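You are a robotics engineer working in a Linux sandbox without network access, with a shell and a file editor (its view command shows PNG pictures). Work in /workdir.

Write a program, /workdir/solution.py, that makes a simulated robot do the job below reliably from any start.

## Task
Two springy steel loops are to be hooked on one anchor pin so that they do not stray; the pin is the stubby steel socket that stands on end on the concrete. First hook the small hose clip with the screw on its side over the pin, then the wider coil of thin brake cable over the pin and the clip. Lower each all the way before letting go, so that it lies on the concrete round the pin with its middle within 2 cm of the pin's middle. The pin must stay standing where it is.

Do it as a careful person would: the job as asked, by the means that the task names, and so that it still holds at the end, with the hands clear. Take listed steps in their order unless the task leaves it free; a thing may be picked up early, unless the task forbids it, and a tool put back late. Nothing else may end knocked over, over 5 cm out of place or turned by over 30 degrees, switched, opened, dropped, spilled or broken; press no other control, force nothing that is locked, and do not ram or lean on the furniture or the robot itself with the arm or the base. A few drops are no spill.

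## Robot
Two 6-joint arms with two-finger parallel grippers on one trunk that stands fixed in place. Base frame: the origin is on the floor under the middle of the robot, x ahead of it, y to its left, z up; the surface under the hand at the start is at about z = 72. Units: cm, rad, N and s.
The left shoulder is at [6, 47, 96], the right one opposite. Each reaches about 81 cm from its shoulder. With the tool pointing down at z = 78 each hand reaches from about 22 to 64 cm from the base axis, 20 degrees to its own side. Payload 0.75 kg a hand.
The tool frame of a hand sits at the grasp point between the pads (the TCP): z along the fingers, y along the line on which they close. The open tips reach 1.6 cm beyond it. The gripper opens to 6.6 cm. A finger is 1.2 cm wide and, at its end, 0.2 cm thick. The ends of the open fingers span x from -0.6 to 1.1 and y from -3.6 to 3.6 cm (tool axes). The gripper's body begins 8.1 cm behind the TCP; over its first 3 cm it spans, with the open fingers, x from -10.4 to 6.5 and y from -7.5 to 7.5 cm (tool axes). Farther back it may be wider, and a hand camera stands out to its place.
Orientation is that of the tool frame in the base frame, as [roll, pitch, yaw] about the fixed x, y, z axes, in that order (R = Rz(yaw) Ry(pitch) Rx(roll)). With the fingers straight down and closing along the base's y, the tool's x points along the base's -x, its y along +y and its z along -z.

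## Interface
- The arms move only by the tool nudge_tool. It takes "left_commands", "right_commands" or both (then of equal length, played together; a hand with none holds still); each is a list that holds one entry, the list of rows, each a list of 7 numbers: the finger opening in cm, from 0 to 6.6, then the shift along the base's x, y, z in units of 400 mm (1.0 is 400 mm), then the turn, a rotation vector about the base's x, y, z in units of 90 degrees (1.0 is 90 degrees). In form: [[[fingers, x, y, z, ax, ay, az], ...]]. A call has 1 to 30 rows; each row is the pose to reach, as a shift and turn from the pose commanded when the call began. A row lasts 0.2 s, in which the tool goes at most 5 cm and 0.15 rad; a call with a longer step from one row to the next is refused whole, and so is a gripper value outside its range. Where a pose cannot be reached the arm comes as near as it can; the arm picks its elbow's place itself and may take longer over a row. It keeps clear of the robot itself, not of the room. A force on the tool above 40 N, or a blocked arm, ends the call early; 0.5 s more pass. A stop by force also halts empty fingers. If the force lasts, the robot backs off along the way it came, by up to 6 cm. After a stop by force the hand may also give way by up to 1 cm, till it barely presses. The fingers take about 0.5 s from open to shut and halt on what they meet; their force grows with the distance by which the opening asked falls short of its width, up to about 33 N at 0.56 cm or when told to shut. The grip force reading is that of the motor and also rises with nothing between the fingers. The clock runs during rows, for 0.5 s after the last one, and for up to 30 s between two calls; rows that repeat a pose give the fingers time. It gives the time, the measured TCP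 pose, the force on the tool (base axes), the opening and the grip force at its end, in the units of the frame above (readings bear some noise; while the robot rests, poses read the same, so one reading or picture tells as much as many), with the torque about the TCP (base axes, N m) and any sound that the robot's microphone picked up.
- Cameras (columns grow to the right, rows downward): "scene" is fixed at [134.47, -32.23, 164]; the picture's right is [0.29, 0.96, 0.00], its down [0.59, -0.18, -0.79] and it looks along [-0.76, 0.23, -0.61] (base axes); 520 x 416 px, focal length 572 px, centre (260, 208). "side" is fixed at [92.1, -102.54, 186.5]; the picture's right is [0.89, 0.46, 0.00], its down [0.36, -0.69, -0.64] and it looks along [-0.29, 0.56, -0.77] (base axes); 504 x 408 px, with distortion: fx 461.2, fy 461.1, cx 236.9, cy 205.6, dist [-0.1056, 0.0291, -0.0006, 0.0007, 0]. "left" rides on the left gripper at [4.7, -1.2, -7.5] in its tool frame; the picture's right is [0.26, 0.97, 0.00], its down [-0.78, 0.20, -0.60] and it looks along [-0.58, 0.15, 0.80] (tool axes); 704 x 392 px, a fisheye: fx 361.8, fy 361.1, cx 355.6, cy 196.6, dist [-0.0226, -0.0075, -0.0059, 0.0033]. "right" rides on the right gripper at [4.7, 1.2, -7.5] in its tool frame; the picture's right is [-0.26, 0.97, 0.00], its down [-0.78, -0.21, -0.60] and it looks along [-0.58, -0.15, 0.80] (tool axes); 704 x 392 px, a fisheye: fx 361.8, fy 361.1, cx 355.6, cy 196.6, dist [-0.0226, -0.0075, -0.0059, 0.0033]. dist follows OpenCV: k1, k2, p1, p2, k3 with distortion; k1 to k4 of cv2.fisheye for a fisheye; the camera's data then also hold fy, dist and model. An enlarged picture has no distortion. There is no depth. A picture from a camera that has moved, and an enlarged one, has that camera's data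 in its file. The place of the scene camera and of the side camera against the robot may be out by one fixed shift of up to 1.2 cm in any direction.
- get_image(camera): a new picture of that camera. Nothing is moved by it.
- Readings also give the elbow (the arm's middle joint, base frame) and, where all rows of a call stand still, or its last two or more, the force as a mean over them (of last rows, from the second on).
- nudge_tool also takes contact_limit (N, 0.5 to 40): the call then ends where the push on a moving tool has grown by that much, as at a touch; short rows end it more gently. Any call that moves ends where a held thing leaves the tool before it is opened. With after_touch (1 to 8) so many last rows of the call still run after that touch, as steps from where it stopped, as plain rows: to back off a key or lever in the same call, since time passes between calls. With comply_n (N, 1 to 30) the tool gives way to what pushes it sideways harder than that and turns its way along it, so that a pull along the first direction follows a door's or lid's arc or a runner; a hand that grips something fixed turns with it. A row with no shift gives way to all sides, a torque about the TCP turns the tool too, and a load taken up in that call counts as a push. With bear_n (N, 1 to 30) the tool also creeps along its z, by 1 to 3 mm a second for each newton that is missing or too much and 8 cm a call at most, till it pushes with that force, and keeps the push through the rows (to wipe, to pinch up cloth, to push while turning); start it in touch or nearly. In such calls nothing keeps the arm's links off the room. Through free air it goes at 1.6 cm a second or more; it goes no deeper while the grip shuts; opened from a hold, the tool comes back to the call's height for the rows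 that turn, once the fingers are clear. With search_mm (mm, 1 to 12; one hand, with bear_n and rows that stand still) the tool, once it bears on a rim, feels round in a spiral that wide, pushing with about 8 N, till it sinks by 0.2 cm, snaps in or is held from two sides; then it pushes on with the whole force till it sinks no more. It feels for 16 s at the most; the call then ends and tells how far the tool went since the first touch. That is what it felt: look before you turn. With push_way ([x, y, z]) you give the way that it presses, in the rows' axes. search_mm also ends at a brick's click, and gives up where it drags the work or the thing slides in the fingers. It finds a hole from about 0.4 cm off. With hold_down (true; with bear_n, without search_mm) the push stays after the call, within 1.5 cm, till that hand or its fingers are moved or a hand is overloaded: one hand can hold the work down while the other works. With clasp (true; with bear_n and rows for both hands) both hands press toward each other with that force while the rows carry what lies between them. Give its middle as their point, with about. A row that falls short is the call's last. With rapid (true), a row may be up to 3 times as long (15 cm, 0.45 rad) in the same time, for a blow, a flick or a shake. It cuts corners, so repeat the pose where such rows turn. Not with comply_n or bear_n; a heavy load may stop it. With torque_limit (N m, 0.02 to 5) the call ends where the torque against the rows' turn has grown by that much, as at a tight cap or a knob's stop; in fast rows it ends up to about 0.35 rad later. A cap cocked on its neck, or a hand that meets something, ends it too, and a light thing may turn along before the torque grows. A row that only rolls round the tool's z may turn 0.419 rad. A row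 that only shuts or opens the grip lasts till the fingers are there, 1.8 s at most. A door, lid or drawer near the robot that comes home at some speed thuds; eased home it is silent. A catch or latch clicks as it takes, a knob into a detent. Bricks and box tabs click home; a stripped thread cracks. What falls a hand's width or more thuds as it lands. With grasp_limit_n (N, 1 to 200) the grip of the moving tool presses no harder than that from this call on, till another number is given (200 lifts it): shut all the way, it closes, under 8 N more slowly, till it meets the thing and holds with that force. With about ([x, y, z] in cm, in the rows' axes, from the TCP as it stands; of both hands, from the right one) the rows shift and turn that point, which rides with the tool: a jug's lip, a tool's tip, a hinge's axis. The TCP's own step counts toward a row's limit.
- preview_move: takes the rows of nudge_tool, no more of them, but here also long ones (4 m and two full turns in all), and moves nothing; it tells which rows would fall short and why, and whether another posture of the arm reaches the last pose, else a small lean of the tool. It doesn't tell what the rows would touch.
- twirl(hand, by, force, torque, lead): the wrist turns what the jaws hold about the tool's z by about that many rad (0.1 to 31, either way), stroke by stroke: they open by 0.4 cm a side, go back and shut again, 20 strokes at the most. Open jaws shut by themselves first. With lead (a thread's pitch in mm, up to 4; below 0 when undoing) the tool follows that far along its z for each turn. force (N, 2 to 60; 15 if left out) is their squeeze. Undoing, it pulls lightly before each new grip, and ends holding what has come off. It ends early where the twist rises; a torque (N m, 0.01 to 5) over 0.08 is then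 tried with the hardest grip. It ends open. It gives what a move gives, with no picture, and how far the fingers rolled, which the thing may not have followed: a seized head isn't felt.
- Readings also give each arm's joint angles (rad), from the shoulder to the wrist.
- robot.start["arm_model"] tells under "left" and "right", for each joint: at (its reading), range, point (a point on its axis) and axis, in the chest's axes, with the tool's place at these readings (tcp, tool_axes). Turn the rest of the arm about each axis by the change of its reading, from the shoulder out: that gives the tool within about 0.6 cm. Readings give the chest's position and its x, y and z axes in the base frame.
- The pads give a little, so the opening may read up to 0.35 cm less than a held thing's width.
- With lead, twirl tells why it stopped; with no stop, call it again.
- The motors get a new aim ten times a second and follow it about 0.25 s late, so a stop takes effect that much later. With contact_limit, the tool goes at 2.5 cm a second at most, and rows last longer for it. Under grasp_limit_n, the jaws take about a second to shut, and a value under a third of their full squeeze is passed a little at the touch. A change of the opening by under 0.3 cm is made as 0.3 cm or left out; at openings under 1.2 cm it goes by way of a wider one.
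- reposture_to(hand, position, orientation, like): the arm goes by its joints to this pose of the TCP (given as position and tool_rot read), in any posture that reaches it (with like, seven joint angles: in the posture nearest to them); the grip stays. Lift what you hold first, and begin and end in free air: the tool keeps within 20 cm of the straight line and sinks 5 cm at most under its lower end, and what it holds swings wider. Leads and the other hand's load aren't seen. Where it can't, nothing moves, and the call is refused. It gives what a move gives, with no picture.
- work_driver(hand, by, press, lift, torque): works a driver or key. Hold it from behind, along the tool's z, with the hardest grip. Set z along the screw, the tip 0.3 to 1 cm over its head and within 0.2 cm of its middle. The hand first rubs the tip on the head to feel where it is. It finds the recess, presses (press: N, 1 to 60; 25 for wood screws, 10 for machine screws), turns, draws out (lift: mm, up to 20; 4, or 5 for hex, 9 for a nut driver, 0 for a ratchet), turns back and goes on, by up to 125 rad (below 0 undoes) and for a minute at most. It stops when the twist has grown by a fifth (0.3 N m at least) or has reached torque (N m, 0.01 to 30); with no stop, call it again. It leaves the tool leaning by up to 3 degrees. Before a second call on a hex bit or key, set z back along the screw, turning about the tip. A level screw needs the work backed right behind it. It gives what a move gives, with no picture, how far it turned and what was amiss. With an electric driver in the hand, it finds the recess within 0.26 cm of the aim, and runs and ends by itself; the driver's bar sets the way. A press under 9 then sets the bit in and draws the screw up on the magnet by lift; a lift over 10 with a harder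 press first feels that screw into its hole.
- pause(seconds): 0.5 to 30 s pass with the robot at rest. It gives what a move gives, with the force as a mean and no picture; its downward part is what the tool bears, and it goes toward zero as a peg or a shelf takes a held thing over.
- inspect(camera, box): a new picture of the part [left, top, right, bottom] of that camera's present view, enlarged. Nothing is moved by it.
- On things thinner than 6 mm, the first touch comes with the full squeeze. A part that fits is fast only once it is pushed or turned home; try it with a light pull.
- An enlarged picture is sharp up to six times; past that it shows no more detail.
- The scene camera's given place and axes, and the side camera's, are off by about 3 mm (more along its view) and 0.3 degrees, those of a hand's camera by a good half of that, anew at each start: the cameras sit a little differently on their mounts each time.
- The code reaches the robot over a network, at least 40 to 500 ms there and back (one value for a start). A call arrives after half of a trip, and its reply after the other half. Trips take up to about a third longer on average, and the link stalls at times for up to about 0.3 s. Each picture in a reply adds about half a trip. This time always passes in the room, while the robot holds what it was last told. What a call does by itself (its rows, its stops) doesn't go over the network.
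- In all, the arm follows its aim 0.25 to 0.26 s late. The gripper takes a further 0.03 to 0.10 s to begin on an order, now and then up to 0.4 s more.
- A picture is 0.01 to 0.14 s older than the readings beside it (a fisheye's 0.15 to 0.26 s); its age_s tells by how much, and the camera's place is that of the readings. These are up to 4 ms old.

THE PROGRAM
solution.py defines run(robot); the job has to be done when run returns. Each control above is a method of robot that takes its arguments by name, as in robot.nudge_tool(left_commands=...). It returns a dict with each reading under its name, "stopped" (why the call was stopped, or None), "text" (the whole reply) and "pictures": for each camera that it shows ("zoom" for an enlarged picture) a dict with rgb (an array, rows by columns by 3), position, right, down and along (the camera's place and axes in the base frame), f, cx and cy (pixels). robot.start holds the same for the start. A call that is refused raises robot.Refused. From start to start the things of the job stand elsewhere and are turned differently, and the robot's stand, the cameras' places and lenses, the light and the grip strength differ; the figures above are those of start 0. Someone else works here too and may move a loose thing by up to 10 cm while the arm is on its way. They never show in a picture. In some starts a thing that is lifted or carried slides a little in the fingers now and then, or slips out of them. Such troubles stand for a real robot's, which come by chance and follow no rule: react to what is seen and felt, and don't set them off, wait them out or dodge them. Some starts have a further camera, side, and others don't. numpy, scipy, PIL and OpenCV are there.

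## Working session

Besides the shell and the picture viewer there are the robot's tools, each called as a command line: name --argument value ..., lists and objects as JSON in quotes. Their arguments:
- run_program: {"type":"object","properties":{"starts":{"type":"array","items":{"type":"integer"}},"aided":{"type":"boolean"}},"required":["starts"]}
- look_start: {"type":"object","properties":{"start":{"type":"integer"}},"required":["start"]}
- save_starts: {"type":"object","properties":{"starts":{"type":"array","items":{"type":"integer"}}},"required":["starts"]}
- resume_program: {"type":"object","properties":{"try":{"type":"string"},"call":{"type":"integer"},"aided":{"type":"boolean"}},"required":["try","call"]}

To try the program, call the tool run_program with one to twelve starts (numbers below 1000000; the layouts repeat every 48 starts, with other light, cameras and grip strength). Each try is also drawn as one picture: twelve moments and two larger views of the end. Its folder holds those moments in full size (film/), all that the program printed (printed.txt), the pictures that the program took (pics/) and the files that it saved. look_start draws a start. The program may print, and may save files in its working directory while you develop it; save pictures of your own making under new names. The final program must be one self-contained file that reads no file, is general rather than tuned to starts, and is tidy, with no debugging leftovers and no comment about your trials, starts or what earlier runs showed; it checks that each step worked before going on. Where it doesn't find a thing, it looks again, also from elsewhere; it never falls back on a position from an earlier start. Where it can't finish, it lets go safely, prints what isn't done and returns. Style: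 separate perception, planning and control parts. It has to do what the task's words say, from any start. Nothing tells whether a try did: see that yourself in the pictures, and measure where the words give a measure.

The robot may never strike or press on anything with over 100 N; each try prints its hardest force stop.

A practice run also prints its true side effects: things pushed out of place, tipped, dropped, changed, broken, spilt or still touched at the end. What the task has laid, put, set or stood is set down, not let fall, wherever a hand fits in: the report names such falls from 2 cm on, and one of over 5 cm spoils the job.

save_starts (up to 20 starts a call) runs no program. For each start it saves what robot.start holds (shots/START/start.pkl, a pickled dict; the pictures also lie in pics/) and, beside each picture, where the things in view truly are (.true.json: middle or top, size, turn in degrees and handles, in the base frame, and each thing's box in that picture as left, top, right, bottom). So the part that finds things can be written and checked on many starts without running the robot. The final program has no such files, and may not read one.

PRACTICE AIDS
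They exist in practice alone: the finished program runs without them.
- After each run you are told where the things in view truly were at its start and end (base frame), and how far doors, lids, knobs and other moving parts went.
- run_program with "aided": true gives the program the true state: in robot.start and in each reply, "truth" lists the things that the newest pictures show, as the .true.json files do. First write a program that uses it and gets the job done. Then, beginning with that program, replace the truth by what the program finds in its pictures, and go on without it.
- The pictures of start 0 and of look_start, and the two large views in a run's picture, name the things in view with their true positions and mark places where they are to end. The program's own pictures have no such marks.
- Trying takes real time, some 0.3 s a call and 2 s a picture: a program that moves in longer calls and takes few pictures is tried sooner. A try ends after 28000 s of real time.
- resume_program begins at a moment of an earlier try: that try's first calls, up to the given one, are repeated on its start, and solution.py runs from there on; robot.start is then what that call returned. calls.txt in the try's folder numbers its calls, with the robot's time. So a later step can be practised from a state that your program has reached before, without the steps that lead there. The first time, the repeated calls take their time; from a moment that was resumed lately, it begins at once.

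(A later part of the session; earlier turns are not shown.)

```bash
cd /workdir; mkdir -p dev; cat > dev/common.py <<'E'
import pickle, json, glob, os, numpy as np
def load(s):
    return pickle.load(open(f'/workdir/shots/{s}/start.pkl','rb'))
def truth(s):
    T={}
    for f in glob.glob(f'/workdir/shots/{s}/pics/*.true.json'):
        cam=os.path.basename(f).split('_')[1].split('.')[0]
        for t in json.load(open(f))['things']:
            T.setdefault(t['name'],dict(t,boxes={}))
            if 'box' in t: T[t['name']]['boxes'][cam]=t['box']
    return T
E
cd dev; python3 -c "
from common import *
for s in range(60):
    T=truth(s); d=load(s)
    def f(n):
        t=T.get(n)
        if not t: return n+' MISSING'
        return f\"{t['centre']} {t['size']} {t['yaw']:.0f} {''.join(sorted(c[:2] for c in t['boxes']))}\"
    print(s,f('hose clip'),'|',f('coiled brake cable'),'|',f('socket'))
for s in range(60):
    T=truth(s); d=load(s)
    print(s, T['concrete work stage']['top'], T['concrete work stage']['yaw'], d['left_position'], d['right_position'], d['chest position'], d['pictures']['scene']['position'], d['pictures']['scene']['f'], d['pictures'].get('side',{}).get('position'))
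"
```

```text
0 [42.7, 18.5, 72.6] [4.2, 4.9, 1.2] 149 leriscsi | [38.3, -19.8, 72.2] [8.8, 8.8, 0.4] 21 leriscsi | [50.4, 8.8, 73.4] [1.9, 1.8, 2.8] -90 leriscsi
1 [54.8, 25.8, 72.6] [4.2, 4.9, 1.2] 143 leriscsi | [54.2, -2.5, 72.2] [8.8, 8.8, 0.4] 51 leriscsi | [43.7, 0.3, 73.4] [1.9, 1.8, 2.8] -90 leriscsi
2 [54.2, 19.5, 72.6] [4.2, 4.9, 1.2] 35 leriscsi | [31.8, -19.3, 72.2] [8.8, 8.8, 0.4] 144 riscsi | [40.3, -0.5, 73.4] [1.9, 1.8, 2.8] -90 leriscsi
3 [58.2, 22.2, 72.6] [4.2, 4.9, 1.2] 17 lescsi | [38.5, -11.1, 72.2] [8.8, 8.8, 0.4] 172 leriscsi | [60.2, 7.1, 73.4] [1.9, 1.8, 2.8] -90 scsi
4 [41.6, 5.0, 72.6] [4.2, 4.9, 1.2] 26 leriscsi | [42.9, -20.5, 72.2] [8.8, 8.8, 0.4] -9 leriscsi | [53.1, 8.6, 73.4] [1.9, 1.8, 2.8] -90 riscsi
5 [53.6, 13.1, 72.6] [4.2, 4.9, 1.2] 84 leriscsi | [42.8, -24.9, 72.2] [8.8, 8.8, 0.4] 24 lerisc | [36.3, -9.1, 73.4] [1.9, 1.8, 2.8] -90 leriscsi
6 [46.1, 21.8, 72.6] [4.2, 4.9, 1.2] 1 leriscsi | [41.0, -14.1, 72.2] [8.8, 8.8, 0.4] 113 leriscsi | [57.4, 8.5, 73.4] [1.9, 1.8, 2.8] -90 scsi
7 [32.5, 26.4, 72.6] [4.2, 4.9, 1.2] 167 leriscsi | [44.2, -24.4, 72.2] [8.8, 8.8, 0.4] -173 lerisc | [36.7, 11.0, 73.4] [1.9, 1.8, 2.8] -90 leriscsi
8 [45.0, 11.0, 72.6] [4.2, 4.9, 1.2] 74 leriscsi | [46.8, -16.2, 72.2] [8.8, 8.8, 0.4] 84 leriscsi | [34.4, -3.5, 73.4] [1.9, 1.8, 2.8] -90 leriscsi
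9 [31.2, 20.3, 72.6] [4.2, 4.9, 1.2] 92 leriscsi | [42.8, -28.6, 72.2] [8.8, 8.8, 0.4] -161 leriscsi | [47.4, 4.6, 73.4] [1.9, 1.8, 2.8] -90 leriscsi
10 [41.1, 15.8, 72.6] [4.2, 4.9, 1.2] 54 leriscsi | [40.9, -34.3, 72.2] [8.8, 8.8, 0.4] -141 leriscsi | [48.1, 4.6, 73.4] [1.9, 1.8, 2.8] -90 leriscsi
11 [31.0, 12.3, 72.6] [4.2, 4.9, 1.2] 115 leriscsi | [37.7, -19.3, 72.2] [8.8, 8.8, 0.4] -176 leriscsi | [40.0, -9.0, 73.4] [1.9, 1.8, 2.8] -90 leriscsi
12 [54.1, 20.8, 72.6] [4.2, 4.9, 1.2] 150 leriscsi | [41.9, -13.1, 72.2] [8.8, 8.8, 0.4] -41 leriscsi | [51.7, 5.3, 73.4] [1.9, 1.8, 2.8] -90 leriscsi
13 [37.4, 4.6, 72.6] [4.2, 4.9, 1.2] 88 leriscsi | [34.2, -11.5, 72.2] [8.8, 8.8, 0.4] -126 leriscsi | [36.2, -1.4, 73.4] [1.9, 1.8, 2.8] -90 leriscsi
14 [37.8, 19.3, 72.6] [4.2, 4.9, 1.2] -6 leriscsi | [31.8, -14.1, 72.2] [8.8, 8.8, 0.4] -11 leriscsi | [50.7, 2.9, 73.4] [1.9, 1.8, 2.8] -90 scsi
15 [34.0, 18.7, 72.6] [4.2, 4.9, 1.2] -177 leriscsi | [33.5, -23.0, 72.2] [8.8, 8.8, 0.4] -130 leriscsi | [38.7, 6.7, 73.4] [1.9, 1.8, 2.8] -90 leriscsi
16 [35.7, 11.9, 72.6] [4.2, 4.9, 1.2] -126 lerisi | [53.4, -16.1, 72.2] [8.8, 8.8, 0.4] -27 leriscsi | [54.2, -5.2, 73.4] [1.9, 1.8, 2.8] -90 scsi
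17 [36.2, 20.8, 72.6] [4.2, 4.9, 1.2] -157 leriscsi | [40.1, -11.1, 72.2] [8.8, 8.8, 0.4] 146 leriscsi | [55.7, -7.2, 73.4] [1.9, 1.8, 2.8] -90 riscsi
18 [55.2, 17.0, 72.6] [4.2, 4.9, 1.2] 74 leriscsi | [38.4, -25.3, 72.2] [8.8, 8.8, 0.4] 70 leriscsi | [36.3, -3.5, 73.4] [1.9, 1.8, 2.8] -90 lerisc
19 [52.3, 4.0, 72.6] [4.2, 4.9, 1.2] -13 leriscsi | [42.9, -24.7, 72.2] [8.8, 8.8, 0.4] -137 leriscsi | [44.3, -1.7, 73.4] [1.9, 1.8, 2.8] -90 leriscsi
20 [37.8, 9.2, 72.6] [4.2, 4.9, 1.2] 74 leriscsi | [42.4, -4.7, 72.2] [8.8, 8.8, 0.4] 54 leriscsi | [57.6, 2.3, 73.4] [1.9, 1.8, 2.8] -90 riscsi
21 [31.4, 24.6, 72.6] [4.2, 4.9, 1.2] 39 lescsi | [42.1, -6.7, 72.2] [8.8, 8.8, 0.4] -57 leriscsi | [55.3, 7.3, 73.4] [1.9, 1.8, 2.8] -90 lesi
22 [45.6, 6.5, 72.6] [4.2, 4.9, 1.2] 106 leriscsi | [44.1, -5.4, 72.2] [8.8, 8.8, 0.4] 140 leriscsi | [57.4, 1.3, 73.4] [1.9, 1.8, 2.8] -90 scsi
23 [36.2, 14.4, 72.6] [4.2, 4.9, 1.2] -66 leriscsi | [33.8, -23.1, 72.2] [8.8, 8.8, 0.4] -47 leriscsi | [39.8, -4.8, 73.4] [1.9, 1.8, 2.8] -90 leriscsi
24 [58.1, 17.0, 72.6] [4.2, 4.9, 1.2] 138 leriscsi | [50.9, -2.5, 72.2] [8.8, 8.8, 0.4] -151 leriscsi | [38.8, 6.0, 73.4] [1.9, 1.8, 2.8] -90 leriscsi
25 [48.2, 18.1, 72.6] [4.2, 4.9, 1.2] -23 leriscsi | [46.7, -9.0, 72.2] [8.8, 8.8, 0.4] -91 leriscsi | [37.9, 12.6, 73.4] [1.9, 1.8, 2.8] -90 leriscsi
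26 [29.9, 24.6, 72.6] [4.2, 4.9, 1.2] -126 leriscsi | [44.9, -11.7, 72.2] [8.8, 8.8, 0.4] -23 leriscsi | [54.7, 1.7, 73.4] [1.9, 1.8, 2.8] -90 lescsi
27 [37.4, 19.2, 72.6] [4.2, 4.9, 1.2] 63 leriscsi | [44.0, -6.4, 72.2] [8.8, 8.8, 0.4] -159 leriscsi | [37.2, 11.6, 73.4] [1.9, 1.8, 2.8] -90 leriscsi
28 [34.1, 21.3, 72.6] [4.2, 4.9, 1.2] 37 leriscsi | [33.4, -20.1, 72.2] [8.8, 8.8, 0.4] -105 riscsi | [41.6, 11.7, 73.4] [1.9, 1.8, 2.8] -90 leriscsi
29 [43.5, 5.2, 72.6] [4.2, 4.9, 1.2] 111 leriscsi | [37.6, -6.9, 72.2] [8.8, 8.8, 0.4] -63 leriscsi | [54.9, 5.5, 73.4] [1.9, 1.8, 2.8] -90 scsi
30 [48.8, 12.5, 72.6] [4.2, 4.9, 1.2] 46 leriscsi | [44.7, -3.7, 72.2] [8.8, 8.8, 0.4] 86 leriscsi | [33.9, 10.8, 73.4] [1.9, 1.8, 2.8] -90 leriscsi
31 [31.8, 9.6, 72.6] [4.2, 4.9, 1.2] -95 leriscsi | [44.4, -26.0, 72.2] [8.8, 8.8, 0.4] -2 leriscsi | [52.2, -1.9, 73.4] [1.9, 1.8, 2.8] -90 riscsi
32 [55.9, 10.1, 72.6] [4.2, 4.9, 1.2] 174 leriscsi | [39.1, -16.8, 72.2] [8.8, 8.8, 0.4] -63 leriscsi | [55.6, -1.6, 73.4] [1.9, 1.8, 2.8] -90 riscsi
33 [51.8, 18.2, 72.6] [4.2, 4.9, 1.2] -25 leriscsi | [37.4, -26.1, 72.2] [8.8, 8.8, 0.4] 121 leriscsi | [33.6, 5.8, 73.4] [1.9, 1.8, 2.8] -90 leriscsi
34 [38.3, 10.9, 72.6] [4.2, 4.9, 1.2] 53 leriscsi | [44.1, -27.3, 72.2] [8.8, 8.8, 0.4] -165 leriscsi | [56.1, -8.0, 73.4] [1.9, 1.8, 2.8] -90 scsi
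35 [57.2, 19.8, 72.6] [4.2, 4.9, 1.2] -171 lescsi | [35.2, -21.6, 72.2] [8.8, 8.8, 0.4] 166 leriscsi | [52.8, 7.7, 73.4] [1.9, 1.8, 2.8] -90 lescsi
36 [42.1, 29.5, 72.6] [4.2, 4.9, 1.2] 14 leriscsi | [45.0, -18.0, 72.2] [8.8, 8.8, 0.4] -144 leriscsi | [55.5, 5.2, 73.4] [1.9, 1.8, 2.8] -90 riscsi
37 [57.8, 7.3, 72.6] [4.2, 4.9, 1.2] 156 lescsi | [35.6, -10.7, 72.2] [8.8, 8.8, 0.4] -43 leriscsi | [56.3, -2.2, 73.4] [1.9, 1.8, 2.8] -90 scsi
38 [36.8, 16.5, 72.6] [4.2, 4.9, 1.2] 110 lescsi | [35.2, -21.0, 72.2] [8.8, 8.8, 0.4] -153 leriscsi | [42.6, -4.8, 73.4] [1.9, 1.8, 2.8] -90 leriscsi
39 [44.8, 10.5, 72.6] [4.2, 4.9, 1.2] 4 leriscsi | [35.2, -9.9, 72.2] [8.8, 8.8, 0.4] 126 leriscsi | [52.3, -1.7, 73.4] [1.9, 1.8, 2.8] -90 lescsi
40 [58.7, 11.1, 72.6] [4.2, 4.9, 1.2] 111 scsi | [40.5, -8.8, 72.2] [8.8, 8.8, 0.4] -62 leriscsi | [38.5, 7.2, 73.4] [1.9, 1.8, 2.8] -90 leriscsi
41 [31.1, 16.1, 72.6] [4.2, 4.9, 1.2] 36 leriscsi | [33.9, -0.5, 72.2] [8.8, 8.8, 0.4] -110 leriscsi | [36.9, 10.5, 73.4] [1.9, 1.8, 2.8] -90 leriscsi
42 [56.8, 9.9, 72.6] [4.2, 4.9, 1.2] 105 lescsi | [49.4, -18.9, 72.2] [8.8, 8.8, 0.4] -55 leriscsi | [53.8, 4.5, 73.4] [1.9, 1.8, 2.8] -90 lescsi
43 [52.8, 1.3, 72.6] [4.2, 4.9, 1.2] -107 scsi | [43.3, -18.6, 72.2] [8.8, 8.8, 0.4] -67 leriscsi | [41.2, 4.2, 73.4] [1.9, 1.8, 2.8] -90 leriscsi
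44 [30.4, 9.3, 72.6] [4.2, 4.9, 1.2] 11 leriscsi | [41.4, -29.7, 72.2] [8.8, 8.8, 0.4] -93 leriscsi | [36.8, 2.2, 73.4] [1.9, 1.8, 2.8] -90 leriscsi
45 [44.3, 26.6, 72.6] [4.2, 4.9, 1.2] 48 leriscsi | [34.4, -4.6, 72.2] [8.8, 8.8, 0.4] -17 leriscsi | [57.9, -0.7, 73.4] [1.9, 1.8, 2.8] -90 riscsi
46 [40.7, 20.5, 72.6] [4.2, 4.9, 1.2] -131 leriscsi | [41.6, -6.9, 72.2] [8.8, 8.8, 0.4] -171 leriscsi | [34.8, 7.4, 73.4] [1.9, 1.8, 2.8] -90 leriscsi
47 [50.3, 21.7, 72.6] [4.2, 4.9, 1.2] -111 leriscsi | [38.7, -23.5, 72.2] [8.8, 8.8, 0.4] 86 leriscsi | [54.1, -2.6, 73.4] [1.9, 1.8, 2.8] -90 scsi
48 [42.7, 18.5, 72.6] [4.2, 4.9, 1.2] 149 leriscsi | [38.3, -19.8, 72.2] [8.8, 8.8, 0.4] 21 riscsi | [50.4, 8.8, 73.4] [1.9, 1.8, 2.8] -90 leriscsi
49 [54.8, 25.8, 72.6] [4.2, 4.9, 1.2] 143 lescsi | [54.2, -2.5, 72.2] [8.8, 8.8, 0.4] 51 leriscsi | [43.7, 0.3, 73.4] [1.9, 1.8, 2.8] -90 lescsi
50 [54.2, 19.5, 72.6] [4.2, 4.9, 1.2] 35 leriscsi | [31.8, -19.3, 72.2] [8.8, 8.8, 0.4] 144 leriscsi | [40.3, -0.5, 73.4] [1.9, 1.8, 2.8] -90 leriscsi
51 [58.2, 22.2, 72.6] [4.2, 4.9, 1.2] 17 lescsi | [38.5, -11.1, 72.2] [8.8, 8.8, 0.4] 172 riscsi | [60.2, 7.1, 73.4] [1.9, 1.8, 2.8] -90 lescsi
52 [41.6, 5.0, 72.6] [4.2, 4.9, 1.2] 26 leriscsi | [42.9, -20.5, 72.2] [8.8, 8.8, 0.4] -9 leriscsi | [53.1, 8.6, 73.4] [1.9, 1.8, 2.8] -90 lescsi
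53 [53.6, 13.1, 72.6] [4.2, 4.9, 1.2] 84 leriscsi | [42.8, -24.9, 72.2] [8.8, 8.8, 0.4] 24 leriscsi | [36.3, -9.1, 73.4] [1.9, 1.8, 2.8] -90 leriscsi
54 [46.1, 21.8, 72.6] [4.2, 4.9, 1.2] 1 leriscsi | [41.0, -14.1, 72.2] [8.8, 8.8, 0.4] 113 leriscsi | [57.4, 8.5, 73.4] [1.9, 1.8, 2.8] -90 sc
55 [32.5, 26.4, 72.6] [4.2, 4.9, 1.2] 167 leriscsi | [44.2, -24.4, 72.2] [8.8, 8.8, 0.4] -173 leriscsi | [36.7, 11.0, 73.4] [1.9, 1.8, 2.8] -90 leriscsi
56 [45.0, 11.0, 72.6] [4.2, 4.9, 1.2] 74 leriscsi | [46.8, -16.2, 72.2] [8.8, 8.8, 0.4] 84 leriscsi | [34.4, -3.5, 73.4] [1.9, 1.8, 2.8] -90 leriscsi
57 [31.2, 20.3, 72.6] [4.2, 4.9, 1.2] 92 leriscsi | [42.8, -28.6, 72.2] [8.8, 8.8, 0.4] -161 leriscsi | [47.4, 4.6, 73.4] [1.9, 1.8, 2.8] -90 leriscsi
58 [41.1, 15.8, 72.6] [4.2, 4.9, 1.2] 54 lescsi | [40.9, -34.3, 72.2] [8.8, 8.8, 0.4] -141 leriscsi | [48.1, 4.6, 73.4] [1.9, 1.8, 2.8] -90 leriscsi
59 [31.0, 12.3, 72.6] [4.2, 4.9, 1.2] 115 leriscsi | [37.7, -19.3, 72.2] [8.8, 8.8, 0.4] -176 leriscsi | [40.0, -9.0, 73.4] [1.9, 1.8, 2.8] -90 leriscsi
0 [60.0, 7.0, 72.0] -90.0 [32.09, 15.0, 101.05] [38.51, -16.18, 95.94] [0.01, -0.01, 96.01] [134.47 -32.23 164.  ] 571.5 [  92.1  -102.54  186.5 ]
1 [65.0, 12.0, 72.0] -90.0 [42.2, 22.51, 95.43] [33.54, -11.28, 100.09] [0.0, -0.01, 96.0] [ 56.25 -68.58 172.46] 469.3 [119.52  66.14 172.66]
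2 [60.0, 12.0, 72.0] -90.0 [45.61, 22.43, 92.0] [37.63, -18.2, 95.82] [0.01, -0.01, 95.98] [ 78.63 -81.85 155.75] 395.4 [113.49 -22.13 183.48]
3 [65.0, 12.0, 72.0] -90.0 [38.7, 22.82, 102.04] [40.4, -10.31, 93.18] [-0.0, -0.01, 96.01] [131.04 -42.21 163.02] 571.5 [ 71.37 -79.69 161.49]
4 [65.0, 12.0, 72.0] -90.0 [37.91, 17.64, 95.41] [44.06, -27.24, 95.77] [0.01, -0.0, 96.0] [107.49 -75.63 149.25] 375.5 [ -4.26 125.42 167.67]
5 [60.0, 12.0, 72.0] -90.0 [33.83, 10.43, 102.09] [40.42, -24.7, 102.36] [0.02, 0.0, 96.01] [120.25 -32.25 174.2 ] 571.5 [103.21  86.78 163.96]
6 [60.0, 12.0, 72.0] -90.0 [39.74, 23.86, 93.83] [32.64, -13.68, 99.18] [-0.01, 0.0, 96.02] [ 93.48 -83.46 142.71] 383.2 [  53.11 -156.3   178.59]
7 [60.0, 17.0, 72.0] -90.0 [36.45, 20.52, 100.67] [38.8, -15.53, 94.3] [0.0, -0.0, 96.0] [114.05 -82.89 186.75] 471.4 [140.33  -3.6  164.28]
8 [60.0, 12.0, 72.0] -90.0 [38.81, 15.59, 96.92] [37.74, -17.97, 100.92] [0.0, 0.01, 96.01] [ 94.67 -45.31 182.44] 337.8 [109.57  54.08 182.63]
9 [60.0, 12.0, 72.0] -90.0 [39.27, 14.17, 97.1] [36.09, -21.09, 100.79] [-0.01, 0.01, 95.99] [ 86.4   91.64 169.01] 571.5 [ 82.78 -69.38 168.83]
10 [60.0, 7.0, 72.0] -90.0 [40.02, 12.16, 96.63] [41.82, -24.72, 100.24] [-0.0, -0.01, 95.99] [115.65 -40.76 175.64] 363.0 [ 80.57  93.34 161.86]
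11 [60.0, 7.0, 72.0] -90.0 [40.45, 10.48, 95.91] [36.9, -19.64, 95.93] [0.0, 0.0, 96.01] [126.62 -59.39 151.73] 571.5 [ 83.6  102.11 151.65]
12 [60.0, 17.0, 72.0] -90.0 [40.32, 25.98, 96.26] [39.7, -12.92, 96.74] [0.0, 0.01, 96.01] [ 91.54 -40.09 182.76] 310.4 [ 78.82 113.67 148.08]
13 [60.0, 12.0, 72.0] -90.0 [34.32, 8.59, 101.51] [38.96, -30.36, 96.22] [-0.0, 0.01, 96.01] [105.79 -70.72 205.48] 454.8 [108.39 -74.79 145.64]
14 [60.0, 12.0, 72.0] -90.0 [32.05, 15.1, 102.25] [40.43, -10.51, 95.33] [0.03, -0.01, 95.99] [ 96.66  64.47 184.59] 413.4 [104.08 -33.42 184.45]
15 [60.0, 7.0, 72.0] -90.0 [39.41, 22.95, 97.71] [38.16, -17.07, 99.41] [0.01, -0.01, 96.01] [ 98.16 -73.02 162.25] 338.0 [ 28.45 -81.99 162.35]
16 [60.0, 2.0, 72.0] -90.0 [34.34, 8.59, 98.44] [40.11, -25.31, 100.14] [-0.0, 0.01, 96.0] [ 44.11  96.55 157.87] 457.0 [ 107.68 -101.73  186.16]
17 [60.0, 12.0, 72.0] -90.0 [33.33, 11.97, 99.17] [33.02, -12.74, 99.76] [-0.01, -0.01, 95.99] [ 100.98 -106.5   171.7 ] 558.8 [129.24 -20.35 172.03]
18 [65.0, 7.0, 72.0] -90.0 [40.35, 10.83, 92.17] [40.05, -24.98, 94.65] [0.02, 0.0, 96.0] [124.75  77.7  206.45] 571.5 [ 95.02 -83.75 206.28]
19 [65.0, 12.0, 72.0] -90.0 [34.01, 9.99, 100.69] [46.25, -31.51, 92.03] [0.01, 0.0, 96.02] [  5.84 -33.03 181.85] 389.7 [ 91.58  74.04 182.01]
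20 [65.0, 12.0, 72.0] -90.0 [40.56, 19.45, 95.36] [33.51, -11.49, 100.84] [0.0, -0.0, 96.01] [129.79  -7.13 179.59] 571.5 [107.16  77.91 172.75]
21 [60.0, 17.0, 72.0] -90.0 [47.14, 37.33, 101.27] [39.94, -12.18, 92.66] [0.01, -0.01, 96.02] [136.76 -15.4  164.18] 571.5 [ 83.87 102.22 164.09]
22 [65.0, 12.0, 72.0] -90.0 [41.91, 23.85, 93.78] [37.61, -18.17, 98.83] [-0.01, -0.0, 96.01] [ 94.76 -80.59 150.13] 409.0 [  54.87 -143.63  199.89]
23 [60.0, 12.0, 72.0] -90.0 [33.79, 10.42, 97.73] [35.98, -21.38, 101.31] [-0.02, -0.0, 96.01] [116.99 -62.27 153.66] 368.5 [ 87.67  83.72 175.24]
24 [65.0, 17.0, 72.0] -90.0 [37.26, 18.96, 101.55] [40.25, -11.16, 95.57] [-0.0, -0.0, 95.99] [ 87.7  -75.84 154.67] 395.5 [-27.57 116.38 167.62]
25 [60.0, 17.0, 72.0] -90.0 [35.96, 21.39, 97.22] [33.76, -10.67, 99.44] [-0.0, -0.0, 96.0] [104.37 -64.83 155.3 ] 375.3 [ 70.91  85.41 181.58]
26 [60.0, 17.0, 72.0] -90.0 [43.4, 28.32, 101.19] [39.95, -12.16, 96.1] [-0.0, -0.01, 96.0] [107.75 -33.45 179.94] 336.4 [100.57  74.32 180.08]
27 [60.0, 17.0, 72.0] -90.0 [35.86, 21.55, 100.49] [38.83, -15.59, 97.24] [-0.0, -0.01, 96.01] [115.38 -58.81 153.27] 373.9 [ 92.63  88.16 172.91]
28 [60.0, 12.0, 72.0] -90.0 [43.48, 30.05, 96.27] [40.22, -11.36, 96.71] [0.02, 0.01, 95.99] [135.21 -24.54 164.13] 571.5 [ 86.57 -76.6  158.68]
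29 [60.0, 17.0, 72.0] -90.0 [42.24, 21.37, 96.56] [37.79, -17.75, 93.1] [0.01, 0.0, 96.0] [138.46 -39.86 146.45] 428.1 [110.37 -67.85 201.25]
30 [60.0, 17.0, 72.0] -90.0 [41.26, 29.18, 94.26] [39.33, -14.09, 96.35] [0.01, -0.0, 96.0] [112.99 -80.57 189.49] 503.3 [  5.77  92.19 166.27]
31 [60.0, 7.0, 72.0] -90.0 [33.44, 11.53, 100.25] [41.43, -21.16, 96.01] [-0.03, -0.03, 96.02] [107.4  -81.16 144.87] 376.7 [ 98.74  75.44 172.97]
32 [60.0, 12.0, 72.0] -90.0 [39.57, 13.45, 93.8] [41.91, -23.76, 92.49] [0.01, -0.0, 95.99] [110.79 -65.98 205.71] 460.9 [1.2761e+02 4.0000e-02 1.7872e+02]
33 [60.0, 12.0, 72.0] -90.0 [33.84, 10.51, 102.24] [37.41, -18.68, 93.37] [-0.0, -0.01, 96.01] [ 89.04 -79.16 154.  ] 374.0 [116.18  75.18 165.04]
34 [65.0, 7.0, 72.0] -90.0 [33.55, 11.33, 99.9] [41.23, -30.96, 95.47] [0.01, -0.0, 95.99] [138.44  74.49 199.25] 571.5 [130.08 -80.46 190.79]
35 [65.0, 7.0, 72.0] -90.0 [32.2, 14.75, 102.41] [38.72, -15.64, 96.19] [0.01, -0.02, 96.01] [  85.21 -118.2   173.28] 564.9 [132.74 -40.69 165.6 ]
36 [60.0, 12.0, 72.0] -90.0 [37.92, 23.22, 97.9] [28.22, -6.52, 102.78] [-0.01, 0.0, 95.99] [  46.07 -138.65  205.18] 571.5 [  94.27 -101.23  180.59]
37 [65.0, 12.0, 72.0] -90.0 [39.56, 13.49, 96.78] [38.87, -15.26, 94.66] [-0.0, 0.0, 96.0] [ 110.46 -104.83  172.58] 552.1 [113.68  75.8  170.46]
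38 [60.0, 12.0, 72.0] -90.0 [40.63, 9.72, 94.18] [44.52, -26.08, 94.27] [0.01, -0.0, 96.01] [127.44 -41.04 162.53] 571.5 [ 68.22 -78.31 162.29]
39 [60.0, 12.0, 72.0] -90.0 [40.45, 21.55, 93.05] [38.02, -17.28, 94.38] [0.01, 0.01, 96.01] [105.39 -39.5  180.31] 372.7 [116.38  76.72 163.54]
40 [65.0, 12.0, 72.0] -90.0 [46.47, 27.27, 93.52] [34.07, -9.56, 99.78] [0.01, -0.01, 95.99] [ 95.04 -72.84 161.46] 364.4 [131.67 -16.42 175.58]
41 [60.0, 17.0, 72.0] -90.0 [41.82, 25.38, 95.67] [28.23, -6.6, 100.96] [0.0, 0.01, 96.01] [142.04  -4.11 162.36] 527.9 [130.52  65.38 162.49]
42 [65.0, 12.0, 72.0] -90.0 [34.08, 9.5, 97.62] [37.06, -19.39, 101.49] [-0.01, 0.01, 96.0] [ 74.58 -56.09 180.37] 344.4 [ 77.36  79.38 180.48]
43 [60.0, 7.0, 72.0] -90.0 [38.75, 15.62, 96.52] [34.61, -23.54, 99.74] [-0.01, 0.01, 95.99] [ 83.72  83.04 171.42] 571.5 [ 97.04 -81.55 151.13]
44 [60.0, 12.0, 72.0] -90.0 [39.9, 12.42, 96.48] [38.15, -30.46, 94.08] [0.01, 0.01, 96.0] [ 95.14 -82.33 145.91] 374.4 [ 85.75 109.91 146.33]
45 [60.0, 12.0, 72.0] -90.0 [38.09, 24.83, 101.42] [34.45, -7.74, 96.71] [-0.01, 0.01, 96.0] [106.98 -94.71 183.39] 498.9 [119.69  -9.73 182.85]
46 [60.0, 12.0, 72.0] -90.0 [40.72, 22.84, 99.49] [28.2, -6.76, 96.35] [0.0, 0.01, 96.01] [131.96  78.66 200.77] 571.5 [119.65 -67.2  200.6 ]
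47 [60.0, 17.0, 72.0] -90.0 [39.54, 13.58, 95.26] [39.43, -13.9, 94.88] [-0.01, 0.0, 96.0] [ 93.3  -94.14 184.15] 507.5 [119.11  74.42 166.98]
48 [60.0, 7.0, 72.0] -90.0 [45.14, 27.37, 95.82] [39.73, -12.8, 94.81] [0.0, -0.01, 96.0] [100.61 -73.21 159.77] 350.4 [  75.73 -154.91  188.96]
49 [65.0, 12.0, 72.0] -90.0 [41.18, 22.8, 97.76] [34.24, -9.02, 98.63] [0.01, 0.01, 95.99] [ 97.39  79.11 176.  ] 571.5 [104.56 -44.84 179.85]
50 [60.0, 12.0, 72.0] -90.0 [38.77, 15.66, 93.8] [37.23, -18.94, 93.71] [-0.01, 0.01, 96.0] [121.51 -84.   185.75] 512.8 [-23.35 113.86 175.79]
51 [65.0, 12.0, 72.0] -90.0 [47.5, 30.57, 94.42] [33.72, -10.65, 102.46] [-0.0, -0.0, 96.0] [ 45.93 -71.15 171.41] 435.2 [129.61 -30.39 171.56]
52 [65.0, 12.0, 72.0] -90.0 [38.19, 17.14, 97.39] [37.59, -18.22, 93.9] [-0.0, 0.01, 95.99] [128.23 -25.69 174.98] 571.5 [ 88.02 -86.43 200.69]
53 [60.0, 12.0, 72.0] -90.0 [34.27, 8.71, 98.09] [41.89, -25.3, 97.52] [0.01, -0.01, 96.01] [126.86  67.07 210.03] 571.5 [  5.41 -69.69 207.48]
54 [60.0, 12.0, 72.0] -90.0 [43.12, 23.33, 95.22] [34.36, -8.41, 97.47] [0.03, -0.0, 96.0] [ 83.73 -73.04 162.27] 367.3 [123.62  70.2  162.53]
55 [60.0, 17.0, 72.0] -90.0 [37.76, 17.96, 96.35] [28.47, -5.47, 95.42] [0.02, 0.0, 96.01] [ 94.64 -63.31 164.12] 339.6 [113.62  50.11 183.72]
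56 [60.0, 12.0, 72.0] -90.0 [39.87, 12.54, 96.01] [32.14, -14.85, 102.25] [0.01, -0.01, 95.99] [ 89.72 -55.77 177.45] 343.1 [115.04  89.95 204.15]
57 [60.0, 12.0, 72.0] -90.0 [33.7, 10.77, 102.06] [38.48, -16.37, 97.92] [-0.0, -0.01, 95.99] [ 83.33 -76.71 160.44] 356.0 [120.81  75.45 160.7 ]
58 [60.0, 7.0, 72.0] -90.0 [34.46, 8.17, 99.21] [48.3, -33.38, 98.32] [-0.01, 0.0, 96.0] [ 42.81  90.65 167.66] 390.6 [ 99.91 -65.52 167.59]
59 [60.0, 7.0, 72.0] -90.0 [39.73, 13.07, 97.06] [37.69, -18.1, 101.08] [-0.01, 0.01, 96.0] [104.49  57.52 181.65] 571.5 [128.73 -27.68 171.37]
```

```bash
cd /workdir/dev; python3 -c "
from common import *
import cv2
def mont(ims,cols):
    h=max(i.shape[0] for i in ims); w=max(i.shape[1] for i in ims)
    rows=(len(ims)+cols-1)//cols
    M=np.zeros((rows*h,cols*w,3),np.uint8)
    for k,i in enumerate(ims):
        M[k//cols*h:k//cols*h+i.shape[0],k%cols*w:k%cols*w+i.shape[1]]=i
    return M
ims=[]
for s in [1,2,3,4,5,6,7,8,9]:
    d=load(s); ims.append(d['pictures']['scene']['rgb'][...,::-1])
cv2.imwrite('m1.png',mont(ims,3))
ims=[]
for s in [1,4,8,13]:
    d=load(s); ims.append(d['pictures']['right']['rgb'][...,::-1]);ims.append(d['pictures']['left']['rgb'][...,::-1])
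cv2.imwrite('m2.png',mont(ims,2))
"
cat >> common.py <<'E'
def mont(ims,cols):
    h=max(i.shape[0] for i in ims); w=max(i.shape[1] for i in ims)
    rows=(len(ims)+cols-1)//cols
    M=np.zeros((rows*h,cols*w,3),np.uint8)
    for k,i in enumerate(ims):
        if i.ndim==2: i=np.dstack([i]*3)
        M[k//cols*h:k//cols*h+i.shape[0],k%cols*w:k%cols*w+i.shape[1]]=i
    return M
E
```

```text
(no output)
```

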